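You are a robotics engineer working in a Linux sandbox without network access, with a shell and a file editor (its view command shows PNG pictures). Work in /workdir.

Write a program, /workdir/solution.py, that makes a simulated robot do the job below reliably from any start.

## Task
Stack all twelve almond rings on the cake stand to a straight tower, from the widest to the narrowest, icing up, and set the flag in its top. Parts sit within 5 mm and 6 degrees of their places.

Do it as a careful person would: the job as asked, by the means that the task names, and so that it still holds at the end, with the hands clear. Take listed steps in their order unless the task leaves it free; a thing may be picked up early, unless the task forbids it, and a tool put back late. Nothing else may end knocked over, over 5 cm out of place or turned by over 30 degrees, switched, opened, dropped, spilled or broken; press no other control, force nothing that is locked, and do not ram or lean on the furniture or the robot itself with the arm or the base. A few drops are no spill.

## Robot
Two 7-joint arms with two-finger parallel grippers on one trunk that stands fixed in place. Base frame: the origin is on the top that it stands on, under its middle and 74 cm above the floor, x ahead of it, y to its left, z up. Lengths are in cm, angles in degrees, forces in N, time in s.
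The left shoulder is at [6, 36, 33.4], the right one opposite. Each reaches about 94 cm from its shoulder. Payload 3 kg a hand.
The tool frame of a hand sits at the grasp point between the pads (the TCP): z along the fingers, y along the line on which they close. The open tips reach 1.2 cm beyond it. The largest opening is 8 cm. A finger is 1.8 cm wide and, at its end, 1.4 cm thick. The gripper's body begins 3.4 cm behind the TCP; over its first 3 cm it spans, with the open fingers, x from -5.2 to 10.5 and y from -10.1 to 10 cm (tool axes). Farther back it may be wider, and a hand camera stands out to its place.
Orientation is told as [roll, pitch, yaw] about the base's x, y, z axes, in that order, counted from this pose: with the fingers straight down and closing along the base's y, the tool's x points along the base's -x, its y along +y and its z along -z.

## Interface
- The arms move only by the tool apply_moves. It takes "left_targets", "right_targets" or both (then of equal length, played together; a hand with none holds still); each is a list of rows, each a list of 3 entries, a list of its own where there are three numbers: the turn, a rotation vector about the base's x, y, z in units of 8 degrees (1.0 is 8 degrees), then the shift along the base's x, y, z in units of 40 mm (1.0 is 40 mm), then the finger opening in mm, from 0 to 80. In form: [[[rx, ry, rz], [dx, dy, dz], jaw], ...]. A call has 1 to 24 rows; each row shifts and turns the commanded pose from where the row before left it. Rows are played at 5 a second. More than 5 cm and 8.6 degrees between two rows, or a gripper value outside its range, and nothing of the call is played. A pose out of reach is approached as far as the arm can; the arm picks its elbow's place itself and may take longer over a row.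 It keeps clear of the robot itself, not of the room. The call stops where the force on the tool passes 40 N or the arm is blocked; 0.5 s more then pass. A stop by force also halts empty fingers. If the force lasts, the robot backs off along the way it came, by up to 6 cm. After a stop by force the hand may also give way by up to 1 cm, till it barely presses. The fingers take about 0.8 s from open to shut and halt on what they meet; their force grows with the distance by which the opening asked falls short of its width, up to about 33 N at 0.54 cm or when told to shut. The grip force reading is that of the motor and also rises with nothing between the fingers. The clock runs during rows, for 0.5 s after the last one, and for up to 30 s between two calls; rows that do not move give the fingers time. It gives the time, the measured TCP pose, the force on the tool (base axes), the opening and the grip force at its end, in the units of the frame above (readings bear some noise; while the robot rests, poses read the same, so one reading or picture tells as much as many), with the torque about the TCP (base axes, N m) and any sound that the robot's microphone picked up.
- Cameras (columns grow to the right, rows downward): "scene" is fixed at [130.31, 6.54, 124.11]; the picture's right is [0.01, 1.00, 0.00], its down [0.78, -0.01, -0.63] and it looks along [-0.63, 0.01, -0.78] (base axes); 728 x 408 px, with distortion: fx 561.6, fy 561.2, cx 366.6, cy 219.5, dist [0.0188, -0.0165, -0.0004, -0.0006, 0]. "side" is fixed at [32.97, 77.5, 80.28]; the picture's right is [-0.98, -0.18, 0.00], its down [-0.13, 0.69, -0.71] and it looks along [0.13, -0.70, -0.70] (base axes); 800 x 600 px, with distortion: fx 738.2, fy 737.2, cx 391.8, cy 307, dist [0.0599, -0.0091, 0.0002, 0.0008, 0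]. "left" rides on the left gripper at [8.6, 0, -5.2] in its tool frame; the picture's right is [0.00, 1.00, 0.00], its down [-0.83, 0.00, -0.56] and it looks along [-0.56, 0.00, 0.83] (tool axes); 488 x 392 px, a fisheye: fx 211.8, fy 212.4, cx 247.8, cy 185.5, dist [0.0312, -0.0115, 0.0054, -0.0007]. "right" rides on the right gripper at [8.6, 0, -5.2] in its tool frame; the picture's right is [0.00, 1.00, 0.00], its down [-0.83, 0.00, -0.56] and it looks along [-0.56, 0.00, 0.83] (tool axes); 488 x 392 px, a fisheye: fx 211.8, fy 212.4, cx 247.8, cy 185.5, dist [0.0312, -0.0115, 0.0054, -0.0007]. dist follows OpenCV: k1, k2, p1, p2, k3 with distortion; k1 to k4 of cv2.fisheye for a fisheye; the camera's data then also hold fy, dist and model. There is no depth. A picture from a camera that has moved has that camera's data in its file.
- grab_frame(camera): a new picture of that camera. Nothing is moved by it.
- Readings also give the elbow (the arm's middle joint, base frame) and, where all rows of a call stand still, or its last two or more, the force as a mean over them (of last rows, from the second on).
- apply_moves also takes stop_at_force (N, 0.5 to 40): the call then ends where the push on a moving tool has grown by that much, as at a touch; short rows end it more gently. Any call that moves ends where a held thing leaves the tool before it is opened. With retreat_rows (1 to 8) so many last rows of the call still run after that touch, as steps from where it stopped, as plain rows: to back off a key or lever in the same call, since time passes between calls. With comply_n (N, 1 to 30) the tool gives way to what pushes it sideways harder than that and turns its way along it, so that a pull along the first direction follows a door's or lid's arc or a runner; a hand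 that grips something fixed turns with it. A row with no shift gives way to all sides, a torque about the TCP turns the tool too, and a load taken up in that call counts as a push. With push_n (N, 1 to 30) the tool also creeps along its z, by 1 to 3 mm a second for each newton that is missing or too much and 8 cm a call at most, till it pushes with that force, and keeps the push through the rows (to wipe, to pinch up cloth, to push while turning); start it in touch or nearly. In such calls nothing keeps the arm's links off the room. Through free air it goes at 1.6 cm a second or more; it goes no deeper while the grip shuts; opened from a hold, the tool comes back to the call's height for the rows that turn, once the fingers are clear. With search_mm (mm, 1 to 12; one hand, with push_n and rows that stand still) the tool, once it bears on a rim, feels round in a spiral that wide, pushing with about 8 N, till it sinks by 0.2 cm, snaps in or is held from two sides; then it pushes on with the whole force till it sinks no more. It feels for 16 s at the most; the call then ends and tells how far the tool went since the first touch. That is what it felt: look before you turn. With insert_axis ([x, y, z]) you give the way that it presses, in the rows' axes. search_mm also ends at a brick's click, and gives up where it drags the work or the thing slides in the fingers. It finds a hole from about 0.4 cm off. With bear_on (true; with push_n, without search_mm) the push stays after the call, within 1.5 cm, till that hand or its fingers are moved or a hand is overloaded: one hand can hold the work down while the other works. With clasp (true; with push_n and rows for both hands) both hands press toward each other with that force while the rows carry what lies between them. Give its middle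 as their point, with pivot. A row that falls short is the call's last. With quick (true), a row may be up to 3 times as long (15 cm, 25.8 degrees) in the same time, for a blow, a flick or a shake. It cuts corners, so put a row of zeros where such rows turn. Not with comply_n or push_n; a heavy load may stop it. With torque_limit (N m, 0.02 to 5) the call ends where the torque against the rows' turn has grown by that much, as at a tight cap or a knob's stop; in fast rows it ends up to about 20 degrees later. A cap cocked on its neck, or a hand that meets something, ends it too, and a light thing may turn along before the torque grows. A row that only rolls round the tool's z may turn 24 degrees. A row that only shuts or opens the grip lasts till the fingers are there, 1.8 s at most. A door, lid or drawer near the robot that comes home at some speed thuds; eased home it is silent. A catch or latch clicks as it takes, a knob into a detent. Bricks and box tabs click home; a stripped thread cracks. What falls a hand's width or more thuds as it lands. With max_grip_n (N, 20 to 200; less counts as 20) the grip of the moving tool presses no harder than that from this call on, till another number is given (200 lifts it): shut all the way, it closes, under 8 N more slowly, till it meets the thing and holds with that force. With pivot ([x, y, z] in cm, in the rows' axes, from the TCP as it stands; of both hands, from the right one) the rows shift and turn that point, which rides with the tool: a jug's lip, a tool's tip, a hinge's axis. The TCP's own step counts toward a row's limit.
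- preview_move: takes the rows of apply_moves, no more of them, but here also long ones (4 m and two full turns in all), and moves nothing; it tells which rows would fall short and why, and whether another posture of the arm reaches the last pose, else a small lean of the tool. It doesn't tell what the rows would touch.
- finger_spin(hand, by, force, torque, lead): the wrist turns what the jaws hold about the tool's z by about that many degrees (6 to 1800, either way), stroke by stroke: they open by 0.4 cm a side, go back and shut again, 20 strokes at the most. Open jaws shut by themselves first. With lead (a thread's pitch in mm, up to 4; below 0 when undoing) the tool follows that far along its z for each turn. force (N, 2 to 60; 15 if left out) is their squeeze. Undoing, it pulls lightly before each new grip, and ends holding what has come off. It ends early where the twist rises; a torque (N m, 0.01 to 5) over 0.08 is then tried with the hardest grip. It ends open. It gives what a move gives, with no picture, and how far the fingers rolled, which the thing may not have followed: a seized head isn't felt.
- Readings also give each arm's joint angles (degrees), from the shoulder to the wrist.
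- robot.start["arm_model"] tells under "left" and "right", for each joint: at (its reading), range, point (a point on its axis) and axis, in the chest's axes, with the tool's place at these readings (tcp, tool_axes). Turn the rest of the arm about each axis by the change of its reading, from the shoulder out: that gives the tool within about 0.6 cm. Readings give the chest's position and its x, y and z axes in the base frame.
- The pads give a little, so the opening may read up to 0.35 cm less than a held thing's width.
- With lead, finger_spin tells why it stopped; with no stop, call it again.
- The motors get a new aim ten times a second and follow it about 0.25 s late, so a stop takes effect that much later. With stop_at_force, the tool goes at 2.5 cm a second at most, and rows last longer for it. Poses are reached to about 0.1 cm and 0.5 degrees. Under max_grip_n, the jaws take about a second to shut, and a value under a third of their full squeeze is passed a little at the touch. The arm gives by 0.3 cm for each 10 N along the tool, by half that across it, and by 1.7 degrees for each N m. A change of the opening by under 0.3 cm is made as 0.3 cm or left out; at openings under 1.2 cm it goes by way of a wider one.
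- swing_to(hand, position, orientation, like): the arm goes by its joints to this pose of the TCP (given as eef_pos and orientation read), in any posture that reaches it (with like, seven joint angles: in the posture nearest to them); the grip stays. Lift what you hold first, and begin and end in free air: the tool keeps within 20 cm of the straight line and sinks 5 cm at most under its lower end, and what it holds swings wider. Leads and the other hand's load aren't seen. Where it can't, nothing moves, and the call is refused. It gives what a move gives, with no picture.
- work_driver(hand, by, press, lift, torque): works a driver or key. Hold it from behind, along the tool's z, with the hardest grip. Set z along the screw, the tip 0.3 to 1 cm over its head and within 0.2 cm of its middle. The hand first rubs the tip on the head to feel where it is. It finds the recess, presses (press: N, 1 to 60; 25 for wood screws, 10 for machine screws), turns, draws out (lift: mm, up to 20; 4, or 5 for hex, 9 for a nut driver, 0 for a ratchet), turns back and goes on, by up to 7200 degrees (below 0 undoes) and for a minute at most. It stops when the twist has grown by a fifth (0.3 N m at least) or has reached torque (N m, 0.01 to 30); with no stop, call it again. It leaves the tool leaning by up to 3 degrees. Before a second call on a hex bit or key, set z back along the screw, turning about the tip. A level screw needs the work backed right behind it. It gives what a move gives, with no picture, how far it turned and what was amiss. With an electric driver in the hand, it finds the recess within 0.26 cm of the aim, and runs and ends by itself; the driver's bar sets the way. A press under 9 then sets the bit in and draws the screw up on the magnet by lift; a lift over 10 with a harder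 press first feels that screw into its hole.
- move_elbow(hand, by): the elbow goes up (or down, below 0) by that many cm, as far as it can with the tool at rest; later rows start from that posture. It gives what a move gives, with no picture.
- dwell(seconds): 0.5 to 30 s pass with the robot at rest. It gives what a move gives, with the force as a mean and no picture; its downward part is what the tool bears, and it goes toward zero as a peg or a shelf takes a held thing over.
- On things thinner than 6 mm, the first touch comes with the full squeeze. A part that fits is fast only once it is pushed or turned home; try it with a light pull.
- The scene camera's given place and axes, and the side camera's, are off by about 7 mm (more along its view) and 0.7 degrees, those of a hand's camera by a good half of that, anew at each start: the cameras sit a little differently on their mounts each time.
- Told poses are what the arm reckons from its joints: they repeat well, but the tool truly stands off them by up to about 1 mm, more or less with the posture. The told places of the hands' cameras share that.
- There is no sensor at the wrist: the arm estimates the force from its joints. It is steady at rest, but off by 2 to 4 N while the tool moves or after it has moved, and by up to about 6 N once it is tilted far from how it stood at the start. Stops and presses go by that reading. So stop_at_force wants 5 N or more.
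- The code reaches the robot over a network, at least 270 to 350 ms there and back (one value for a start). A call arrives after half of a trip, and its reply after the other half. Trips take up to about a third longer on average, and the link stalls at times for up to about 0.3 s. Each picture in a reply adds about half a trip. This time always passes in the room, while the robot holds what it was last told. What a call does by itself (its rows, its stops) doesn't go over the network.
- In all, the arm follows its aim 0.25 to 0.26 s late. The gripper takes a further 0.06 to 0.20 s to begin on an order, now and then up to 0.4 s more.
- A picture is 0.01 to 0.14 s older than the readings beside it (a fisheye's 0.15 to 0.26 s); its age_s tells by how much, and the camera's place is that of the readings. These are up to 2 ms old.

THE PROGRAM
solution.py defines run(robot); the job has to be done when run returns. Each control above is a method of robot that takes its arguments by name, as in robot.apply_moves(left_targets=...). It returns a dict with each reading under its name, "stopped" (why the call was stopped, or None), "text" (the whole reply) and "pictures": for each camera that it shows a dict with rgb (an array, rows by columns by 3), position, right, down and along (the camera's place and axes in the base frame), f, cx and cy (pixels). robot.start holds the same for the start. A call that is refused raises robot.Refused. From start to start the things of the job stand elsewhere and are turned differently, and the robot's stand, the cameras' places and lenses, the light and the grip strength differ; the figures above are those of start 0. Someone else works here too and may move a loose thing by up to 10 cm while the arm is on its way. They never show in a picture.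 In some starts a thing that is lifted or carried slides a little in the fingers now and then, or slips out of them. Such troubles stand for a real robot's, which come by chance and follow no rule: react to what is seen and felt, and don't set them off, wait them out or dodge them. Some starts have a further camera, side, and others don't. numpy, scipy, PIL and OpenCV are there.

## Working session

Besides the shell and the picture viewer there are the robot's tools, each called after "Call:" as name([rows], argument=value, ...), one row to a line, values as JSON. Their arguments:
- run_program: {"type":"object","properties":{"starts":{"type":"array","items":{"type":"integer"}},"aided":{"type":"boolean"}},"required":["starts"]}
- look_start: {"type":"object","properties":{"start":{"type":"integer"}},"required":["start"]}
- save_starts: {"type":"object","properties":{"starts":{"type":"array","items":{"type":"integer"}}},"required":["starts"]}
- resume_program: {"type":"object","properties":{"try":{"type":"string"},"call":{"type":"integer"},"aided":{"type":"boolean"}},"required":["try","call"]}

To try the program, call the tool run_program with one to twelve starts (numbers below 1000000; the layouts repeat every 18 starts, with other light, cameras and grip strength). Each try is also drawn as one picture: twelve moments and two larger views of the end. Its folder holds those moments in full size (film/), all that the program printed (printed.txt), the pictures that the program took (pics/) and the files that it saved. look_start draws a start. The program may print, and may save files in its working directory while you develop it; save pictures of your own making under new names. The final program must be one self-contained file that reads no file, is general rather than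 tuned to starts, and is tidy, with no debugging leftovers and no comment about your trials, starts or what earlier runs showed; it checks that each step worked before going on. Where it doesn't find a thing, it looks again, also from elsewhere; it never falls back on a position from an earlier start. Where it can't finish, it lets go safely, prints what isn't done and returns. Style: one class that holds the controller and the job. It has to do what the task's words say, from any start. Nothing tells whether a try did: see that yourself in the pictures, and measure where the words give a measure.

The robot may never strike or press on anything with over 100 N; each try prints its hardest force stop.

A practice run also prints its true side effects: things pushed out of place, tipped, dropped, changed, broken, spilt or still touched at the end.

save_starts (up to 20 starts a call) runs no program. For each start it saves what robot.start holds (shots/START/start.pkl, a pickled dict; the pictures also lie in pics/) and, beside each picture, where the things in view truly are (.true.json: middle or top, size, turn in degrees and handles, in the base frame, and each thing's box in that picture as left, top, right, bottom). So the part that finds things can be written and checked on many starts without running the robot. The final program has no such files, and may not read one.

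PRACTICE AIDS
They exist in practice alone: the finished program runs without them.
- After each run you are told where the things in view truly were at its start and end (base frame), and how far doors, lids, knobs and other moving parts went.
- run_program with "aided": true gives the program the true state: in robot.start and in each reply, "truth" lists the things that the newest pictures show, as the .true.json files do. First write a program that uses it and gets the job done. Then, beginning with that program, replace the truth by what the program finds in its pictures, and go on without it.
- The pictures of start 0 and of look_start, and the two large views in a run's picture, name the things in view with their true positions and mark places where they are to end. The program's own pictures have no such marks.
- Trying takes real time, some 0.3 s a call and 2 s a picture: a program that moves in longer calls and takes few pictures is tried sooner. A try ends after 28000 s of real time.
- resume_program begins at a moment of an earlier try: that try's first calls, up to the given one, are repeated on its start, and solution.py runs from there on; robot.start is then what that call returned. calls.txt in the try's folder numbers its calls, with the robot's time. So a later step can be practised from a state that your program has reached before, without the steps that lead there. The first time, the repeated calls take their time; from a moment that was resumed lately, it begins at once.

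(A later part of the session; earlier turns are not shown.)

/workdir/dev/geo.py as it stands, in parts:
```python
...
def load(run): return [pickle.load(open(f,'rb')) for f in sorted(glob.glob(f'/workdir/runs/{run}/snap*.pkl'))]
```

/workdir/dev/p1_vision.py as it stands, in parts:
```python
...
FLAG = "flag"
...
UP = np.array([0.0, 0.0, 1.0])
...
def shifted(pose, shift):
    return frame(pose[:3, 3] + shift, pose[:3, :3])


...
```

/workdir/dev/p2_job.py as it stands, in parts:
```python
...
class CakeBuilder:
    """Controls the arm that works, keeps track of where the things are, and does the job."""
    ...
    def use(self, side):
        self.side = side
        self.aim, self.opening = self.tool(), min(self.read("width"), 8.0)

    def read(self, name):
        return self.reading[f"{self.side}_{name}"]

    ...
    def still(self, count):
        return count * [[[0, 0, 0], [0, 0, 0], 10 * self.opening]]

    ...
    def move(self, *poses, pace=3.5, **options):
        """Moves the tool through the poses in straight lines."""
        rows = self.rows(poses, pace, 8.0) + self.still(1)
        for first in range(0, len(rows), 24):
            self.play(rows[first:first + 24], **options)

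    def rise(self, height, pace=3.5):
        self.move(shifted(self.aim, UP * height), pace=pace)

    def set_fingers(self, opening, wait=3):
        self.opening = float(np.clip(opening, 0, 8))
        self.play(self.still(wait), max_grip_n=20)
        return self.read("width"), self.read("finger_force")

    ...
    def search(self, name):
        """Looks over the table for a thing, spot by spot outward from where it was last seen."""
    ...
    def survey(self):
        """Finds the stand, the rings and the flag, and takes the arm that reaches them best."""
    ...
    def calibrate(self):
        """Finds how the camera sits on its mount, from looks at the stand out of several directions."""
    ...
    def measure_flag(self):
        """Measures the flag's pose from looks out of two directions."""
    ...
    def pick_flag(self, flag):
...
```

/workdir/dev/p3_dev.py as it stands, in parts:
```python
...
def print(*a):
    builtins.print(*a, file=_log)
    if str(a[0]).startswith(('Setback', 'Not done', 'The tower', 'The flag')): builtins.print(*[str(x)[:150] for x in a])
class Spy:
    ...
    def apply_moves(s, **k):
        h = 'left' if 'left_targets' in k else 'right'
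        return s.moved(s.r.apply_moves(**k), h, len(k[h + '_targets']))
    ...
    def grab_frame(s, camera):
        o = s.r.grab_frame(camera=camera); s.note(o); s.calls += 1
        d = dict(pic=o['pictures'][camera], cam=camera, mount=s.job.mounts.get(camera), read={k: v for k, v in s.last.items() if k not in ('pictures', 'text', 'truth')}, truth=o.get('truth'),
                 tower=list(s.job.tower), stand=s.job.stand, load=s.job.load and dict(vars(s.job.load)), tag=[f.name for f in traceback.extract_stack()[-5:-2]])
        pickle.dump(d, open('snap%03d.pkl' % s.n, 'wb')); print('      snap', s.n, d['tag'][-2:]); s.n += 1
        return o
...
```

Call:
run_program(starts=[42,48,52,45,41,31], aided=true)

```text
start 42: the program ran to its end; ended at 270 s after 124 calls; force stops 0; side effects: ringcake flag broken; picture: runs/066_start42/film.png
truly, at the start (base frame, cm): china cake stand middle [37.1, 6.7, 1.7], turned 45.0 degrees; almond ring middle [8.8, -15.1, 1.1], turned 47.0 degrees; almond ring middle [57.5, 37.3, 1.1], turned 90.0 degrees; almond ring middle [28.8, -13.9, 1.1], turned 121.0 degrees; almond ring middle [61.1, 17.9, 1.1], turned 164.0 degrees; almond ring middle [70.4, 29.4, 1.1], turned -159.0 degrees; almond ring middle [17.0, -2.4, 1.1], turned 62.0 degrees; almond ring middle [47.4, 27.1, 1.1], turned -85.0 degrees; almond ring middle [18.8, -27.0, 1.1], turned -54.0 degrees; almond ring middle [8.8, -15.1, 1.1], turned -17.0 degrees; almond ring middle [57.5, 37.3, 1.1], turned 26.0 degrees; almond ring middle [28.8, -13.9, 1.1], turned 57.0 degrees; almond ring middle [61.1, 17.9, 1.1], turned 100.0 degrees; marzipan top with flag middle [51.9, 18.9, 4.2], turned 63.0 degrees; almond ring tray middle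 [58.7, 27.4, 0.7], turned 53.0 degrees
truly, at the end (base frame, cm): china cake stand middle [37.1, 6.7, 1.7], turned 45.0 degrees; almond ring middle [8.8, -15.1, 1.1], turned 47.0 degrees; almond ring middle [57.5, 37.3, 1.1], turned 90.0 degrees; almond ring middle [28.8, -13.9, 1.1], turned 121.0 degrees; almond ring middle [61.0, 17.9, 1.1], turned 164.0 degrees; almond ring middle [70.4, 29.4, 1.1], turned -159.0 degrees; almond ring middle [17.0, -2.4, 1.1], turned 62.0 degrees; almond ring middle [47.4, 27.1, 1.1], turned -85.0 degrees; almond ring middle [18.8, -27.0, 1.1], turned -54.0 degrees; almond ring middle [8.8, -15.1, 1.1], turned -17.0 degrees; almond ring middle [57.5, 37.3, 1.1], turned 26.0 degrees; almond ring middle [28.8, -13.9, 1.1], turned 57.0 degrees; almond ring middle [61.0, 17.9, 1.1], turned 100.0 degrees; marzipan top with flag middle [51.8, 19.0, 4.2], turned 63.0 degrees; almond ring tray middle [58.7, 27.5, 0.7], turned 53.0 degrees; chocolate ball middle [53.5, 26.0, -34.1], turned 45.0 degrees
0.23 over1.6 0 top [0.4 0.1 0.1 0.1] minw 0.24
0.212 over1.6 4 top [2.6 2.5 2.  1.7] minw 0.22

start 48: the program ran to its end; ended at 237 s after 114 calls; force stops 0; side effects: none; picture: runs/066_start48/film.png
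truly, at the start (base frame, cm): china cake stand middle [36.0, -12.7, 1.7], turned 129.0 degrees; almond ring middle [60.3, -39.9, 1.1], turned 130.0 degrees; almond ring middle [9.6, 11.9, 1.1], turned 175.0 degrees; almond ring middle [61.6, -20.0, 1.1], turned -156.0 degrees; almond ring middle [29.2, 13.4, 1.1], turned -111.0 degrees; almond ring middle [18.7, 23.9, 1.1], turned -74.0 degrees; almond ring middle [49.0, -29.0, 1.1], turned -45.0 degrees; almond ring middle [18.8, 0.8, 1.1], turned 0.0 degrees; almond ring middle [72.1, -29.9, 1.1], turned 127.0 degrees; almond ring middle [60.3, -39.9, 1.1], turned 66.0 degrees; almond ring middle [9.6, 11.9, 1.1], turned 111.0 degrees; almond ring middle [61.6, -20.0, 1.1], turned 140.0 degrees; almond ring middle [29.2, 13.4, 1.1], turned -175.0 degrees; marzipan top with flag middle [27.4, 4.5, 4.2], turned 148.0 degrees; almond ring sheet middle [60.9, -30.4, 0.4], turned 130.0 degrees
truly, at the end (base frame, cm): china cake stand middle [36.0, -12.7, 1.7], turned 129.0 degrees; almond ring middle [60.3, -39.9, 1.1], turned 130.0 degrees; almond ring middle [9.6, 11.9, 1.1], turned 175.0 degrees; almond ring middle [61.6, -20.0, 1.1], turned -156.0 degrees; almond ring middle [29.2, 13.4, 1.1], turned -111.0 degrees; almond ring middle [18.7, 23.9, 1.1], turned -74.0 degrees; almond ring middle [49.0, -29.0, 1.1], turned -45.0 degrees; almond ring middle [18.8, 0.8, 1.1], turned 0.0 degrees; almond ring middle [72.1, -29.9, 1.1], turned 127.0 degrees; almond ring middle [60.3, -39.9, 1.1], turned 66.0 degrees; almond ring middle [9.6, 11.9, 1.1], turned 111.0 degrees; almond ring middle [61.6, -20.0, 1.1], turned 140.0 degrees; almond ring middle [29.2, 13.4, 1.1], turned -175.0 degrees; marzipan top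 with flag middle [27.4, 4.4, 4.2], turned 149.0 degrees; almond ring tray middle [19.5, 12.0, 0.7], turned 138.0 degrees
0.23 over1.6 1 top [1.9 1.  0.1 0.1] minw 0.25
0.212 over1.6 10 top [27.   3.3  2.9  2.7] minw 0.25

start 52: the program ran to its end; ended at 281 s after 124 calls; force stops 0; side effects: none; picture: runs/066_start52/film.png
truly, at the start (base frame, cm): china cake stand middle [39.6, 8.4, 1.7], turned 44.0 degrees; almond ring middle [8.9, -16.5, 1.1], turned 52.0 degrees; almond ring middle [61.9, 34.9, 1.1], turned 88.0 degrees; almond ring middle [28.7, -13.5, 1.1], turned 126.0 degrees; almond ring middle [64.7, 15.4, 1.1], turned 162.0 degrees; almond ring middle [74.5, 26.5, 1.1], turned -161.0 degrees; almond ring middle [17.2, -3.1, 1.1], turned -123.0 degrees; almond ring middle [51.4, 25.1, 1.1], turned -87.0 degrees; almond ring middle [19.9, -27.5, 1.1], turned -49.0 degrees; almond ring middle [8.9, -16.5, 1.1], turned -12.0 degrees; almond ring middle [61.9, 34.9, 1.1], turned 24.0 degrees; almond ring middle [28.7, -13.5, 1.1], turned 62.0 degrees; almond ring middle [64.7, 15.4, 1.1], turned 98.0 degrees; marzipan top with flag middle [55.6, 16.8, 4.2], turned 61.0 degrees; almond ring tray middle [62.7, 25.0, 0.7], turned 51.0 degrees
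truly, at the end (base frame, cm): china cake stand middle [39.6, 8.4, 1.7], turned 44.0 degrees; almond ring middle [8.9, -16.5, 1.1], turned 52.0 degrees; almond ring middle [61.9, 34.9, 1.1], turned 88.0 degrees; almond ring middle [28.7, -13.5, 1.1], turned 126.0 degrees; almond ring middle [64.7, 15.4, 1.1], turned 162.0 degrees; almond ring middle [74.5, 26.5, 1.1], turned -161.0 degrees; almond ring middle [17.2, -3.1, 1.1], turned -123.0 degrees; almond ring middle [51.4, 25.1, 1.1], turned -87.0 degrees; almond ring middle [19.9, -27.5, 1.1], turned -49.0 degrees; almond ring middle [8.9, -16.5, 1.1], turned -12.0 degrees; almond ring middle [61.9, 34.9, 1.1], turned 24.0 degrees; almond ring middle [28.7, -13.5, 1.1], turned 62.0 degrees; almond ring middle [64.7, 15.4, 1.1], turned 98.0 degrees; marzipan top with flag middle [55.4, 16.8, 4.2], turned 63.0 degrees; almond ring tray middle [62.7, 25.0, 0.7], turned 51.0 degrees; chocolate ball middle [53.5, 26.0, -34.1], turned 45.0 degrees
0.23 over1.6 3 top [3.  3.  2.6 0. ] minw 0.26
0.212 over1.6 11 top [31.1  3.   2.9  2.9] minw 0.24

start 45: the program ran to its end; ended at 275 s after 125 calls; force stops 0; side effects: none; picture: runs/066_start45/film.png
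truly, at the start (base frame, cm): china cake stand middle [38.9, 6.6, 1.7], turned 51.0 degrees; almond ring middle [11.1, -17.5, 1.1], turned 49.0 degrees; almond ring middle [59.3, 37.1, 1.1], turned 90.0 degrees; almond ring middle [30.9, -15.8, 1.1], turned 123.0 degrees; almond ring middle [62.8, 17.7, 1.1], turned 164.0 degrees; almond ring middle [72.1, 29.2, 1.1], turned -159.0 degrees; almond ring middle [20.1, -4.7, 1.1], turned -126.0 degrees; almond ring middle [49.2, 26.9, 1.1], turned -85.0 degrees; almond ring middle [23.2, -29.5, 1.1], turned -141.0 degrees; almond ring middle [11.1, -17.5, 1.1], turned -15.0 degrees; almond ring middle [59.3, 37.1, 1.1], turned 26.0 degrees; almond ring middle [30.9, -15.8, 1.1], turned 59.0 degrees; almond ring middle [62.8, 17.7, 1.1], turned 100.0 degrees; marzipan top with flag middle [53.7, 18.7, 4.2], turned 63.0 degrees; almond ring tray middle [60.4, 27.2, 0.7], turned 53.0 degrees; almond ring sheet middle [20.5, -16.8, 0.4], turned 49.0 degrees
truly, at the end (base frame, cm): china cake stand middle [38.9, 6.6, 1.7], turned 51.0 degrees; almond ring middle [11.1, -17.5, 1.1], turned 49.0 degrees; almond ring middle [59.3, 37.0, 1.1], turned 90.0 degrees; almond ring middle [30.9, -15.8, 1.1], turned 123.0 degrees; almond ring middle [62.8, 17.7, 1.1], turned 164.0 degrees; almond ring middle [72.2, 29.2, 1.1], turned -159.0 degrees; almond ring middle [20.1, -4.7, 1.1], turned -126.0 degrees; almond ring middle [49.2, 26.9, 1.1], turned -85.0 degrees; almond ring middle [23.2, -29.5, 1.1], turned -141.0 degrees; almond ring middle [11.1, -17.5, 1.1], turned -15.0 degrees; almond ring middle [59.3, 37.0, 1.1], turned 26.0 degrees; almond ring middle [30.9, -15.8, 1.1], turned 59.0 degrees; almond ring middle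 [62.8, 17.7, 1.1], turned 100.0 degrees; marzipan top with flag middle [53.7, 18.6, 4.2], turned 63.0 degrees; almond ring tray middle [60.5, 27.2, 0.7], turned 53.0 degrees; pink cake box right inner wall middle [40.9, 19.0, -35.9], turned to 0.0 degrees (shut 90.0, open 0.0)
truly, parts that move: pink cake box right inner wall turns from 90 (shut) to 0 (open) degrees: 0 at the start, 0 to 0 on the way, 0 at the end
0.23 over1.6 2 top [6.5 2.6 0.9 0.8] minw 0.27
0.212 over1.6 9 top [11.5 10.8  8.7  5.9] minw 0.23

start 41: the program ran to its end; ended at 265 s after 124 calls; force stops 0; side effects: none; picture: runs/066_start41/film.png
truly, at the start (base frame, cm): china cake stand middle [36.3, 5.8, 1.7], turned 46.0 degrees; almond ring middle [10.1, -17.7, 1.1], turned 46.0 degrees; almond ring middle [57.8, 37.4, 1.1], turned 87.0 degrees; almond ring middle [30.0, -16.9, 1.1], turned 120.0 degrees; almond ring middle [60.4, 17.9, 1.1], turned 161.0 degrees; almond ring middle [70.3, 28.9, 1.1], turned -162.0 degrees; almond ring middle [19.7, -5.4, 1.1], turned -129.0 degrees; almond ring middle [47.3, 27.7, 1.1], turned -88.0 degrees; almond ring middle [19.8, -29.8, 1.1], turned -55.0 degrees; almond ring middle [10.1, -17.7, 1.1], turned -18.0 degrees; almond ring middle [57.8, 37.4, 1.1], turned 23.0 degrees; almond ring middle [30.0, -16.9, 1.1], turned 56.0 degrees; almond ring middle [60.4, 17.9, 1.1], turned 97.0 degrees; marzipan top with flag middle [51.3, 19.3, 4.2], turned 60.0 degrees; almond ring tray middle [58.5, 27.5, 0.7], turned 50.0 degrees; almond ring sheet middle [19.5, -17.4, 0.4], turned 46.0 degrees
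truly, at the end (base frame, cm): china cake stand middle [36.3, 5.8, 1.7], turned 46.0 degrees; almond ring middle [10.1, -17.7, 1.1], turned 46.0 degrees; almond ring middle [57.8, 37.4, 1.1], turned 87.0 degrees; almond ring middle [30.0, -16.9, 1.1], turned 120.0 degrees; almond ring middle [60.4, 17.9, 1.1], turned 161.0 degrees; almond ring middle [70.3, 28.9, 1.1], turned -162.0 degrees; almond ring middle [19.7, -5.4, 1.1], turned -129.0 degrees; almond ring middle [47.3, 27.7, 1.1], turned -88.0 degrees; almond ring middle [19.8, -29.8, 1.1], turned -55.0 degrees; almond ring middle [10.1, -17.7, 1.1], turned -18.0 degrees; almond ring middle [57.8, 37.4, 1.1], turned 23.0 degrees; almond ring middle [30.0, -16.9, 1.1], turned 56.0 degrees; almond ring middle [60.4, 17.9, 1.1], turned 97.0 degrees; marzipan top with flag middle [51.3, 19.3, 4.2], turned 58.0 degrees; almond ring tray middle [58.5, 27.5, 0.7], turned 50.0 degrees; pink cake box right inner wall middle [40.9, 19.0, -35.9], turned to 0.0 degrees (shut 90.0, open 0.0)
truly, parts that move: pink cake box right inner wall turns from 90 (shut) to 0 (open) degrees: 0 at the start, 0 to 0 on the way, 0 at the end
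0.23 over1.6 4 top [9.5 5.7 5.2 1.9] minw 0.24
0.212 over1.6 33 top [16.2 14.5 14.2 14.1] minw 0.24

start 31: the program ran to its end; ended at 263 s after 124 calls; force stops 0; side effects: none; picture: runs/066_start31/film.png
truly, at the start (base frame, cm): china cake stand middle [36.2, 11.8, 1.7], turned 46.0 degrees; almond ring middle [7.5, -15.7, 1.1], turned 50.0 degrees; almond ring middle [58.4, 38.2, 1.1], turned 84.0 degrees; almond ring middle [27.3, -13.5, 1.1], turned 124.0 degrees; almond ring middle [59.9, 18.6, 1.1], turned 158.0 degrees; almond ring middle [70.4, 29.0, 1.1], turned -165.0 degrees; almond ring middle [16.2, -2.7, 1.1], turned -125.0 degrees; almond ring middle [46.1, 28.1, 1.1], turned -52.0 degrees; almond ring middle [18.0, -27.1, 1.1], turned -51.0 degrees; almond ring middle [7.5, -15.7, 1.1], turned -14.0 degrees; almond ring middle [58.4, 38.2, 1.1], turned 20.0 degrees; almond ring middle [27.3, -13.5, 1.1], turned 60.0 degrees; almond ring middle [59.9, 18.6, 1.1], turned 94.0 degrees; marzipan top with flag middle [51.0, 20.5, 4.2], turned 57.0 degrees; almond ring tray middle [58.6, 28.3, 0.7], turned 47.0 degrees
truly, at the end (base frame, cm): china cake stand middle [36.2, 11.8, 1.7], turned 46.0 degrees; almond ring middle [7.5, -15.7, 1.1], turned 50.0 degrees; almond ring middle [58.5, 38.2, 1.1], turned 84.0 degrees; almond ring middle [27.3, -13.5, 1.1], turned 124.0 degrees; almond ring middle [59.9, 18.6, 1.1], turned 158.0 degrees; almond ring middle [70.4, 29.0, 1.1], turned -165.0 degrees; almond ring middle [16.2, -2.7, 1.1], turned -125.0 degrees; almond ring middle [48.9, 29.2, 1.1], turned -55.0 degrees; almond ring middle [18.0, -27.1, 1.1], turned -51.0 degrees; almond ring middle [7.5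, -15.7, 1.1], turned -14.0 degrees; almond ring middle [58.5, 38.2, 1.1], turned 20.0 degrees; almond ring middle [27.3, -13.5, 1.1], turned 60.0 degrees; almond ring middle [59.9, 18.6, 1.1], turned 94.0 degrees; marzipan top with flag middle [50.9, 20.5, 4.2], turned 59.0 degrees; almond ring tray middle [58.6, 28.3, 0.7], turned 47.0 degrees; chocolate ball middle [50.0, 29.5, -34.1], turned 45.0 degrees
0.23 over1.6 0 top [0.2 0.1 0.1 0.1] minw 0.29
0.212 over1.6 22 top [13.3 12.4 12.3 11.5] minw 0.25
```

```bash
cd /workdir/dev; grep -l "0\.2[0-9]\|pinch" e*.py; for f in e17 e18 e19 e20 e21 e24; do echo "--- $f"; cut -c1-200 $f.py | head -22; done
```

```text
e20.py
e23.py
e25.py
e26.py
e27.py
--- e17
import time
def run(robot):
    s = CakeBuilder(robot); s.take_arm('left')
    rng = np.random.default_rng(SEED)
    things = {round(t['size'][0], 1): t for t in robot.start['truth'] if t['name'] == 'almond ring'}
    for D, bear in ((9.2, 90), (8.4, 120)):
        if D not in things: print(D, 'not listed'); continue
        t = things[D]; first = True; out = []
        for cap in [20] * 8 + [22, 22, 24, 24, 26, 26, 28, 28, 30, 30, 33, 33, 36, 40]:
            b = bear + rng.uniform(-10, 10)
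            R = hand_rotation(b + (90 if D == 8.4 else -90), 0)
            g = frame(np.r_[t['centre'][:2], 1.8] + heading(b) * (D - 1.68) / 2, R)
            s.opening = 2.48
            try:
                if first:
                    s.travel(shifted(g, UP * 20)); s.move(shifted(g, UP * 2)); first = False
                    s.move(g, pace=.5, stop_at_force=8)
                s.play(s.still(2) + s.rows([g], 5, 5) + s.still(1))
                s.opening = 0; s.play(s.still(6), max_grip_n=cap)
            except Setback as e: print(str(e)[:80])
            if s.reading.get('heard') or s.reading['stopped']: print(D, 'broke at cap', cap, out[-3:]); break
            out.append(s.read('finger_force'))
--- e18
import collections
def run(robot):
    s = CakeBuilder(robot); s.use('left'); rng = np.random.default_rng(1)
    def width():
        v = s.look(); b = max(pink_blobs(v), key=lambda b: b[1][0] + b[1][12], default=None)
        return None if b is None else round(float(b[1][0] + b[1][12]), 1)
    print('before', width())
    for ask, wide, n in PLAN:
        out = collections.Counter()
        for k in range(n):
            s.opening = wide; rows = s.still(2); s.opening = ask; rows += s.still(3)
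            try: s.play(rows, max_grip_n=20)
            except Setback as e: out['STOP'] += 1
            out[(s.read('width'), round(s.read('finger_force')))] += 1
        with suppress(Setback): s.set_fingers(2.0, 2)
        print(ask, wide, sorted(out.items(), key=str), width())
--- e19
import collections
def run(robot):
    s = CakeBuilder(robot); s.use('left'); rng = np.random.default_rng(1)
    def width():
        v = s.look(); ys, xs = np.nonzero(v.pink[150:330, 170:330]); return int(np.ptp(xs)), int(np.ptp(ys))
    centre = s.tool()[:3, 3] - UP * 4.2
    s.opening = 4.2; s.rise(8)
    R = hand_rotation(YAW, LEAN)
    g = frame(centre + UP * 0.5 - R[:, 2] * 0.9, R)
    s.move(shifted(backed(g, 5), UP * 6)); s.move(backed(g, 5))
    s.move(g, pace=.5, stop_at_force=8)
    print('before', width(), s.read('eef_pos'), s.read('joint angles'), [t for t in s.robot.grab_frame(camera='left')['truth'] if 'flag' in t['name']][0]['centre'])
    for ask, wide, n in PLAN:
        out = []
        for k in range(n):
            s.opening = wide; rows = s.still(2); s.opening = ask; rows += s.still(3)
            try: s.play(rows, max_grip_n=20)
            except Setback as e: out.append('STOP')
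            out.append('%.2f/%.0f' % (s.read('width'), s.read('finger_force')))
        with suppress(Setback): s.set_fingers(4.2, 2)
        print(ask, ' '.join(out) if n < 12 else sorted(collections.Counter(out).items()), width())
--- e20
def run(robot):
    s = CakeBuilder(robot); s.use('left'); rng = np.random.default_rng(SEED)
    g = s.aim; log = []
    old = s.set_fingers
    def spy(o, w=3):
        try: return old(o, w)
        finally:
            if o < 1: log.append('%.3f:%.2f/%.1f%s' % (o, s.read('width'), s.read('finger_force'), '!' * bool(s.reading['stopped'])))
    s.set_fingers = spy
    for h in HEIGHTS:
        s.pinch_stick()
        s.rise(h, pace=1)
        s.move(g, pace=.5, stop_at_force=8)
        s.set_fingers(2.6, 3)
        log.append('|')
    print(' '.join(log))
    s.rise(6); s.look()
--- e21
def run(robot):
    s = CakeBuilder(robot); s.use('left'); rng = np.random.default_rng(0)
    for wide in np.arange(0.75, 3.3, 0.1):
        out = []
        for k in range(8):
            a = s.set_fingers(wide, 2)[0]
            out.append((s.set_fingers(0.4, 3)[0] - 0.4, a - wide))
        print('%.2f' % wide, ' '.join('%d' % round(100 * e) for e, _ in out), '|', ' '.join('%d' % round(100 * e) for _, e in out[:4]))
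--- e24
def run(robot):
    s = restore(robot, '049_start17', 84)
    rng = np.random.default_rng(SEED); home = s.tool()
    try:
        for k in range(COUNT):
            if s.load is None:
                s.flag_is_set = False
                s.pick_flag(levelled(s.flag.pose)); s.travel(s.tool_for(np.array([48.74, 18.58, 5]), -130))
            rows = s.rows([shifted(s.aim, UP * 17)], 3.5, 8) + s.still(3); n = int(rng.integers(0, 5))
            rows = [[r[0], r[1], 26 if k >= n else r[2]] for k, r in enumerate(rows)]
            with suppress(Setback): s.play(rows)
            builtins.print('DROP', n, len(rows))
            s.release(); s.recover(False); s.tries = 0
            s.build()
            if not s.flag_is_set: break
    except SystemError: builtins.print('HARNESS LIMIT')
```

```bash
cd /workdir/dev; grep -n "== flag" -A7 ../runs/063_start50/log.txt | grep "mv#" | cut -c1-110; grep -A14 "mv#49[4-9]" ../runs/063_start50/log.txt | grep mv# | cut -c1-110 | head -14; python3 - <<'E'
import pickle
d=pickle.load(open('/workdir/shots/17/start.pkl','rb'))
print([k for k in d.keys()]); print(d['text'][:1500])
E
```

```text
403-      mv#305 t451 9 [53.01, 13.98, 10.99] [-0.1, 0.0, -114.9] w 2.56 0.0 F [-2.1, -0.5, -1.3] q [3, 18, 21
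405-      mv#307 t455 12 [53.12, 14.16, 6.45] [-0.1, 0.0, -114.9] w 2.56 0.0 F [-0.9, -1.8, -2.9] q [5, 25, 18
406-      mv#308 t457 4 [53.12, 14.16, 6.45] [-0.1, 0.0, -114.9] w 0.34 0.0 F [-0.9, -1.8, -2.9] q [5, 25, 18,
407-      mv#309 t458 2 [53.12, 14.16, 6.45] [-0.1, 0.0, -114.9] w 2.63 0.0 F [-0.9, -1.8, -2.9] q [5, 25, 18,
408-      mv#310 t460 4 [53.12, 14.16, 6.45] [-0.1, 0.0, -114.9] w 0.26 0.4 F [-0.9, -1.8, -2.8] q [5, 25, 18,
409-      mv#311 t462 2 [53.12, 14.16, 6.45] [-0.1, 0.0, -114.9] w 2.56 0.1 F [-0.9, -1.7, -2.9] q [5, 25, 18,
467-      mv#368 t558 9 [52.96, 13.95, 11.03] [-0.2, 0.1, -114.8] w 2.56 0.0 F [-0.9, -0.2, -2.2] q [2, 18, 22
469-      mv#370 t562 11 [53.06, 14.15, 6.5] [-0.2, 0.1, -114.9] w 2.56 0.0 F [-0.4, -1.8, -2.3] q [5, 25, 18,
470-      mv#371 t563 4 [53.05, 14.16, 6.5] [-0.2, 0.1, -114.9] w 0.32 0.0 F [-0.4, -1.8, -2.3] q [5, 25, 18, 
471-      mv#372 t565 2 [53.05, 14.16, 6.5] [-0.2, 0.1, -114.9] w 2.62 0.1 F [-0.4, -1.8, -2.3] q [5, 25, 18, 
472-      mv#373 t567 4 [53.06, 14.16, 6.5] [-0.2, 0.1, -114.9] w 0.26 0.9 F [-0.3, -1.9, -2.1] q [5, 25, 18, 
473-      mv#374 t568 2 [53.06, 14.16, 6.49] [-0.2, 0.1, -114.9] w 2.56 0.0 F [-0.4, -1.8, -2.3] q [5, 25, 18,
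531-      mv#431 t666 12 [52.91, 14.07, 11.07] [0.0, 0.0, -115.6] w 2.56 0.0 F [-1.9, -0.7, -1.2] q [2, 18, 22
533-      mv#433 t670 11 [53.08, 14.17, 6.4] [0.0, 0.0, -115.6] w 2.56 0.1 F [-0.8, -1.6, -2.2] q [4, 25, 18, 
534-      mv#434 t672 4 [53.07, 14.17, 6.4] [0.0, 0.0, -115.6] w 0.32 0.0 F [-0.8, -1.6, -2.2] q [4, 25, 18, 1
535-      mv#435 t673 2 [53.07, 14.17, 6.4] [0.0, 0.0, -115.6] w 2.62 0.0 F [-0.8, -1.6, -2.3] q [4, 25, 18, 1
536-      mv#436 t675 4 [53.07, 14.17, 6.39] [0.0, 0.0, -115.6] w 0.26 0.2 F [-0.7, -1.6, -2.2] q [4, 25, 18, 
537-      mv#437 t677 2 [53.07, 14.17, 6.39] [0.0, 0.0, -115.6] w 2.56 0.0 F [-0.7, -1.6, -2.2] q [4, 25, 18, 
595-      mv#494 t775 12 [52.87, 14.04, 11.15] [0.0, 0.0, -115.6] w 2.56 0.1 F [-1.9, -2.4, -1.6] q [2, 18, 22
597-      mv#496 t779 12 [52.98, 14.23, 6.46] [0.0, 0.0, -115.6] w 2.56 0.0 F [-1.7, -1.1, -0.2] q [4, 25, 18,
598-      mv#497 t781 4 [52.98, 14.24, 6.46] [0.0, 0.0, -115.6] w 0.32 0.0 F [-1.8, -1.2, -0.3] q [4, 25, 18, 
599-      mv#498 t782 2 [52.98, 14.23, 6.46] [0.0, 0.0, -115.6] w 2.62 0.1 F [-1.8, -1.1, -0.3] q [4, 25, 18, 
600-      mv#499 t784 4 [52.98, 14.23, 6.45] [0.1, 0.0, -115.6] w 0.28 0.9 F [-1.5, -1.3, -0.3] q [4, 25, 18, 
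601-      mv#500 t786 2 [52.98, 14.23, 6.45] [0.1, 0.0, -115.6] w 2.58 0.0 F [-1.7, -1.2, -0.3] q [4, 25, 18, 
      mv#494 t775 12 [52.87, 14.04, 11.15] [0.0, 0.0, -115.6] w 2.56 0.1 F [-1.9, -2.4, -1.6] q [2, 18, 22, 13
      mv#496 t779 12 [52.98, 14.23, 6.46] [0.0, 0.0, -115.6] w 2.56 0.0 F [-1.7, -1.1, -0.2] q [4, 25, 18, 133
      mv#497 t781 4 [52.98, 14.24, 6.46] [0.0, 0.0, -115.6] w 0.32 0.0 F [-1.8, -1.2, -0.3] q [4, 25, 18, 133,
      mv#498 t782 2 [52.98, 14.23, 6.46] [0.0, 0.0, -115.6] w 2.62 0.1 F [-1.8, -1.1, -0.3] q [4, 25, 18, 133,
      mv#499 t784 4 [52.98, 14.23, 6.45] [0.1, 0.0, -115.6] w 0.28 0.9 F [-1.5, -1.3, -0.3] q [4, 25, 18, 133,
      mv#500 t786 2 [52.98, 14.23, 6.45] [0.1, 0.0, -115.6] w 2.58 0.0 F [-1.7, -1.2, -0.3] q [4, 25, 18, 133,
      mv#501 t788 4 [52.99, 14.23, 6.45] [0.1, 0.0, -115.6] w 0.26 2.2 F [-1.4, -1.5, -0.3] q [4, 25, 18, 133,
      mv#502 t790 5 [52.99, 14.27, 9.45] [0.1, 0.0, -115.6] w 0.26 1.9 F [-2.1, -2.1, -1.6] q [3, 21, 21, 133,
      mv#504 t792 6 [53.0, 14.22, 26.43] [0.1, 0.0, -115.6] w 0.26 2.0 F [-1.0, -2.7, -1.2] q [-2, 0, 26, 130,
      mv#507 t796 10 [37.01, 6.61, 26.43] [0.2, 0.1, -119.7] w 0.26 2.5 F [-0.4, -1.1, -0.2] q [11, -18, 33, 1
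      mv#509 t798 3 [37.0, 6.64, 25.44] [0.2, 0.1, -119.7] w 0.26 2.2 F [-0.9, -1.4, -2.6] q [10, -17, 33, 147
      mv#510 t800 6 [37.04, 6.6, 24.13] [0.2, 0.1, -119.7] w 0.26 2.1 F [-1.8, -1.8, -0.2] q [10, -16, 34, 148
['stopped', 'text', 'clock', 'left_eef_pos', 'left_orientation', 'left_force', 'left_ft_torque', 'left_width', 'left_finger_force', 'left_joint angles', 'left_elbow', 'right_eef_pos', 'right_orientation', 'right_force', 'right_ft_torque', 'right_width', 'right_finger_force', 'right_joint angles', 'right_elbow', 'chest position', 'chest axes', 'pictures', 'arm_model']
clock: 0.0
left_eef_pos: [63.72, 24.16, 27.97]
left_orientation: [0.0, 0.1, 0.0]
left_force: [0.0, 0.0, 0.0]
left_ft_torque: [0.0, 0.0, 0.0]
left_width: 8.01
left_finger_force: 0.1
left_joint angles: [5.2, 10.1, 6.7, 113.7, -1.4, 56.4, 12.6]
left_elbow: [19.39, 33.78, 63.13]
right_eef_pos: [58.76, -23.22, 34.08]
right_orientation: [0.0, 0.0, 0.1]
right_force: [0.0, 0.0, 0.0]
right_ft_torque: [0.0, 0.0, 0.0]
right_width: 8.01
right_finger_force: 0.2
right_joint angles: [8.6, -1.2, 5.0, 118.6, 0.1, 62.6, 13.4]
right_elbow: [13.41, -34.2, 65.2]
chest position: [-0.01, 0.01, 33.4]
chest axes: [[1.0, 0.0004, 0.0], [-0.0004, 1.0, 0.0], [0.0, 0.0, 1.0]]
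```

```bash
cd /workdir/dev; cat > e28.py <<'E'
def run(robot):
    robot.start.setdefault('arm_model', None)
    s = CakeBuilder(robot); s.use('left'); g = s.aim
    def z():
        return [(t['centre'], t.get('tilt')) for t in robot.grab_frame(camera='left')['truth'] if 'flag' in t['name']]
    for k in range(5):
        for n in range(6):
            w, f = s.set_fingers(0.23, 4)
            if w < 0.29: break
            s.set_fingers(2.6, 2)
        out = [(w, f)]
        try:
            s.rise(3, pace=1); out.append(z())
            s.move(shifted(g, UP * 20), shifted(g, (-16, -7, 20))); out.append(z()); out.append(s.read('finger_force'))
            s.move(shifted(g, UP * 20), shifted(g, UP * 3)); s.move(g, pace=0.5, stop_at_force=6)
        except Setback as e: print(out, str(e)[:80]); return
        s.set_fingers(2.6, 3); print(out)
E
cat p1_vision.py p2_job.py e28.py > ../solution.py
```

```text
(no output)
```

Call:
resume_program(try="063_start50", call=307, aided=true)

```text
start 50: the program ran to its end; ended at 539 s after 44 calls; force stops 0; side effects: none; picture: runs/067_start50/film.png
truly, at the start (base frame, cm): china cake stand middle [37.1, 6.7, 1.7], turned 45.0 degrees; almond ring middle [8.7, -14.2, 1.1], turned 39.0 degrees; almond ring middle [58.9, 34.2, 1.1], turned 92.0 degrees; almond ring middle [28.6, -15.8, 1.1], turned 113.0 degrees; almond ring middle [63.0, 15.0, 1.1], turned 166.0 degrees; almond ring middle [72.0, 26.8, 1.1], turned -157.0 degrees; almond ring middle [19.8, -3.1, 1.1], turned -136.0 degrees; almond ring middle [49.1, 23.7, 1.1], turned -83.0 degrees; almond ring middle [16.9, -27.4, 1.1], turned -62.0 degrees; almond ring middle [8.7, -14.2, 1.1], turned -25.0 degrees; almond ring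 middle [58.9, 34.2, 1.1], turned 28.0 degrees; almond ring middle [28.6, -15.8, 1.1], turned 49.0 degrees; almond ring middle [63.0, 15.0, 1.1], turned 102.0 degrees; marzipan top with flag middle [53.9, 15.6, 4.2], turned 65.0 degrees; almond ring tray middle [60.3, 24.4, 0.7], turned 55.0 degrees
truly, at the end (base frame, cm): china cake stand middle [37.1, 6.7, 1.7], turned 45.0 degrees; almond ring middle [37.1, 6.7, 4.1], turned 86.0 degrees; almond ring middle [37.2, 6.8, 5.4], turned 49.0 degrees; almond ring middle [37.2, 6.8, 6.7], turned 135.0 degrees; almond ring middle [37.1, 6.7, 8.0], turned 144.0 degrees; almond ring middle [37.1, 6.8, 9.3], turned 163.0 degrees; almond ring middle [37.1, 6.7, 10.5], turned -108.0 degrees; almond ring middle [37.4, 7.4, 11.8], turned -113.0 degrees; almond ring middle [37.2, 6.7, 13.1], turned -29.0 degrees; almond ring middle [37.1, 6.7, 14.4], turned 18.0 degrees; almond ring middle [37.1, 6.7, 15.7], turned -9.0 degrees; almond ring middle [37.1, 6.7, 17.0], turned 82.0 degrees; almond ring middle [37.1, 6.7, 18.3], turned 140.0 degrees; marzipan top with flag middle [58.0, 15.0, 1.4], turned 90.0 degrees; almond ring tray middle [60.3, 24.4, 0.7], turned 55.0 degrees; chocolate ball middle [53.5, 26.0, -34.1], turned 45.0 degrees
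[(0.26, 0.0), [([53.9, 15.6, 5.6], 1)], [([58.0, 15.0, 1.4], 95)], 0.1]
[(0.2, 0.1), [([58.0, 15.0, 1.4], 95)], [([58.0, 15.0, 1.4], 95)], 0.1]
[(0.22, 0.1), [([58.0, 15.0, 1.4], 95)], [([58.0, 15.0, 1.4], 95)], 0.0]
[(0.22, 0.1), [([58.0, 15.0, 1.4], 95)], [([58.0, 15.0, 1.4], 95)], 0.1]
[(0.23, 0.0), [([58.0, 15.0, 1.4], 95)], [([58.0, 15.0, 1.4], 95)], 0.0]
```

```bash
cd /workdir/dev; cat > e29.py <<'E'
def run(robot):
    robot.start.setdefault('arm_model', None)
    s = CakeBuilder(robot); s.use('left'); r = np.random.default_rng(0)
    def go(*steps, **k):
        rows = []
        for o, n in steps: s.opening = o; rows += s.still(n)
        o = robot.apply_moves(left_targets=rows, **({'max_grip_n': 20} | k)); return o['left_width'], o['left_finger_force']
    def trial(name, f, n=8):
        print(name, ' '.join('%.2f>%.2f/%.1f' % f() for _ in range(n)))
    trial('base', lambda: (go((2.6, 2))[0], *go((0.23, 4))), 4)
    trial('again', lambda: (0, *go((0.23, 4))), 3)
    trial('alt', lambda: (go((0.26, 4))[0], *go((0.23, 4))), 4)
    trial('0.6', lambda: (go((0.6, 3))[0], *go((0.23, 4))))
    trial('0.9', lambda: (go((0.9, 3))[0], *go((0.23, 4))))
    trial('two', lambda: (go((2.6, 2), (1.3, 3))[0], *go((0.23, 4))))
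    trial('one call', lambda: (0, *go((2.6, 3), (0.23, 4))))
    trial('short', lambda: (0, *go((2.6, 1), (0.23, 4))))
    trial('wide', lambda: (go((r.uniform(3, 6), 3))[0], *go((0.23, 4))))
    trial('8', lambda: (go((8, 4))[0], *go((0.23, 4))))
    trial('base', lambda: (go((2.6, 2))[0], *go((0.23, 4))))
E
cat p1_vision.py p2_job.py e29.py > ../solution.py
```

```text
(no output)
```

Call:
resume_program(try="063_start50", call=307, aided=true)

```text
start 50: the program ran to its end; ended at 736 s after 131 calls; force stops 0; side effects: none; picture: runs/068_start50/film.png
truly, at the start (base frame, cm): china cake stand middle [37.1, 6.7, 1.7], turned 45.0 degrees; almond ring middle [8.7, -14.2, 1.1], turned 39.0 degrees; almond ring middle [58.9, 34.2, 1.1], turned 92.0 degrees; almond ring middle [28.6, -15.8, 1.1], turned 113.0 degrees; almond ring middle [63.0, 15.0, 1.1], turned 166.0 degrees; almond ring middle [72.0, 26.8, 1.1], turned -157.0 degrees; almond ring middle [19.8, -3.1, 1.1], turned -136.0 degrees; almond ring middle [49.1, 23.7, 1.1], turned -83.0 degrees; almond ring middle [16.9, -27.4, 1.1], turned -62.0 degrees; almond ring middle [8.7, -14.2, 1.1], turned -25.0 degrees; almond ring middle [58.9, 34.2, 1.1], turned 28.0 degrees; almond ring middle [28.6, -15.8, 1.1], turned 49.0 degrees; almond ring middle [63.0, 15.0, 1.1], turned 102.0 degrees; marzipan top with flag middle [53.9, 15.6, 4.2], turned 65.0 degrees; almond ring tray middle [60.3, 24.4, 0.7], turned 55.0 degrees
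truly, at the end (base frame, cm): china cake stand middle [37.1, 6.7, 1.7], turned 45.0 degrees; almond ring middle [37.1, 6.7, 4.1], turned 86.0 degrees; almond ring middle [37.2, 6.8, 5.4], turned 49.0 degrees; almond ring middle [37.2, 6.8, 6.7], turned 135.0 degrees; almond ring middle [37.1, 6.7, 8.0], turned 144.0 degrees; almond ring middle [37.1, 6.8, 9.3], turned 163.0 degrees; almond ring middle [37.1, 6.7, 10.5], turned -108.0 degrees; almond ring middle [37.4, 7.4, 11.8], turned -113.0 degrees; almond ring middle [37.2, 6.7, 13.1], turned -29.0 degrees; almond ring middle [37.1, 6.7, 14.4], turned 18.0 degrees; almond ring middle [37.1, 6.7, 15.7], turned -9.0 degrees; almond ring middle [37.1, 6.7, 17.0], turned 82.0 degrees; almond ring middle [37.1, 6.7, 18.3], turned 140.0 degrees; marzipan top with flag middle [53.9, 15.6, 4.2], turned 65.0 degrees; almond ring tray middle [60.3, 24.4, 0.7], turned 55.0 degrees; chocolate ball middle [53.5, 26.0, -34.1], turned 45.0 degrees
base 2.56>0.34/0.1 2.63>0.26/0.3 2.56>0.32/0.1 2.62>0.26/1.0
again 0.00>0.26/0.5 0.00>0.26/0.5 0.00>0.26/0.4
alt 0.26>0.26/0.3 0.26>0.26/0.2 0.26>0.26/0.3 0.26>0.26/0.4
0.6 0.52>0.28/0.1 0.55>0.26/1.9 0.52>0.26/0.1 0.52>0.30/0.1 0.60>0.32/0.0 0.65>0.26/1.0 0.50>0.26/0.1 0.52>0.29/0.0
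0.9 0.98>0.26/1.8 0.91>0.26/0.7 0.92>0.26/0.4 0.92>0.26/0.6 0.92>0.26/0.2 0.92>0.26/0.5 0.92>0.26/0.2 0.92>0.26/0.0
two 1.26>0.32/0.0 1.32>0.26/0.6 1.26>0.32/0.1 1.32>0.26/0.5 1.26>0.32/0.1 1.32>0.26/0.2 1.26>0.32/0.0 1.32>0.26/0.6
one call 0.00>0.32/0.0 0.00>0.26/0.1 0.00>0.32/0.1 0.00>0.26/0.9 0.00>0.32/0.2 0.00>0.26/0.3 0.00>0.32/0.1 0.00>0.26/0.3
short 0.00>0.32/0.1 0.00>0.26/0.5 0.00>0.32/0.2 0.00>0.26/0.2 0.00>0.32/0.1 0.00>0.26/0.4 0.00>0.32/0.0 0.00>0.26/0.3
wide 4.93>0.26/0.9 3.86>0.31/0.1 3.11>0.26/0.9 3.06>0.32/0.2 5.46>0.32/0.1 5.75>0.26/1.5 4.85>0.34/0.1 5.18>0.26/1.8
8 8.00>0.26/0.8 8.00>0.32/0.1 8.00>0.32/0.0 8.00>0.26/1.0 7.99>0.28/0.0 7.96>0.26/1.4 7.99>0.26/1.5 7.98>0.34/0.1
base 2.63>0.26/0.1 2.56>0.34/0.1 2.63>0.26/0.1 2.56>0.32/0.1 2.62>0.26/0.5 2.56>0.32/0.1 2.62>0.26/1.3 2.56>0.32/0.0
```

```bash
cd /workdir/dev; cat > e27.py <<'E'
class Done(Exception): pass
class T(CakeBuilder):
    def pinch(s, width):
        for strokes, n in (((2.35,), 50), ((0.35, 2.35, 0.65, 0.5, 1.4), 50)):
            out = []
            for k in range(n):
                s.opening = 0.23
                o = s.robot.apply_moves(**{s.side + '_targets': s.still(4)}, max_grip_n=20); out.append((o[s.side + '_width'], o[s.side + '_finger_force']))
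                s.opening = 0.25 + strokes[k % len(strokes)]; s.robot.apply_moves(**{s.side + '_targets': s.still(2)}, max_grip_n=20)
            f = np.array(out)[:, 1]; print('over1.6', int((f > 1.6).sum()), [int((f[1 + j::5] > 1.6).sum()) for j in range(5)], 'top', np.sort(f)[::-1][:4], 'minw', np.array(out)[:, 0].min())
        raise Done
def run(robot):
    s = T(robot); s.survey(); s.calibrate(); s.search(FLAG)
    try: s.pick_flag(s.measure_flag())
    except Done: pass
E
cat p1_vision.py p2_job.py e27.py > ../solution.py
```

```text
(no output)
```

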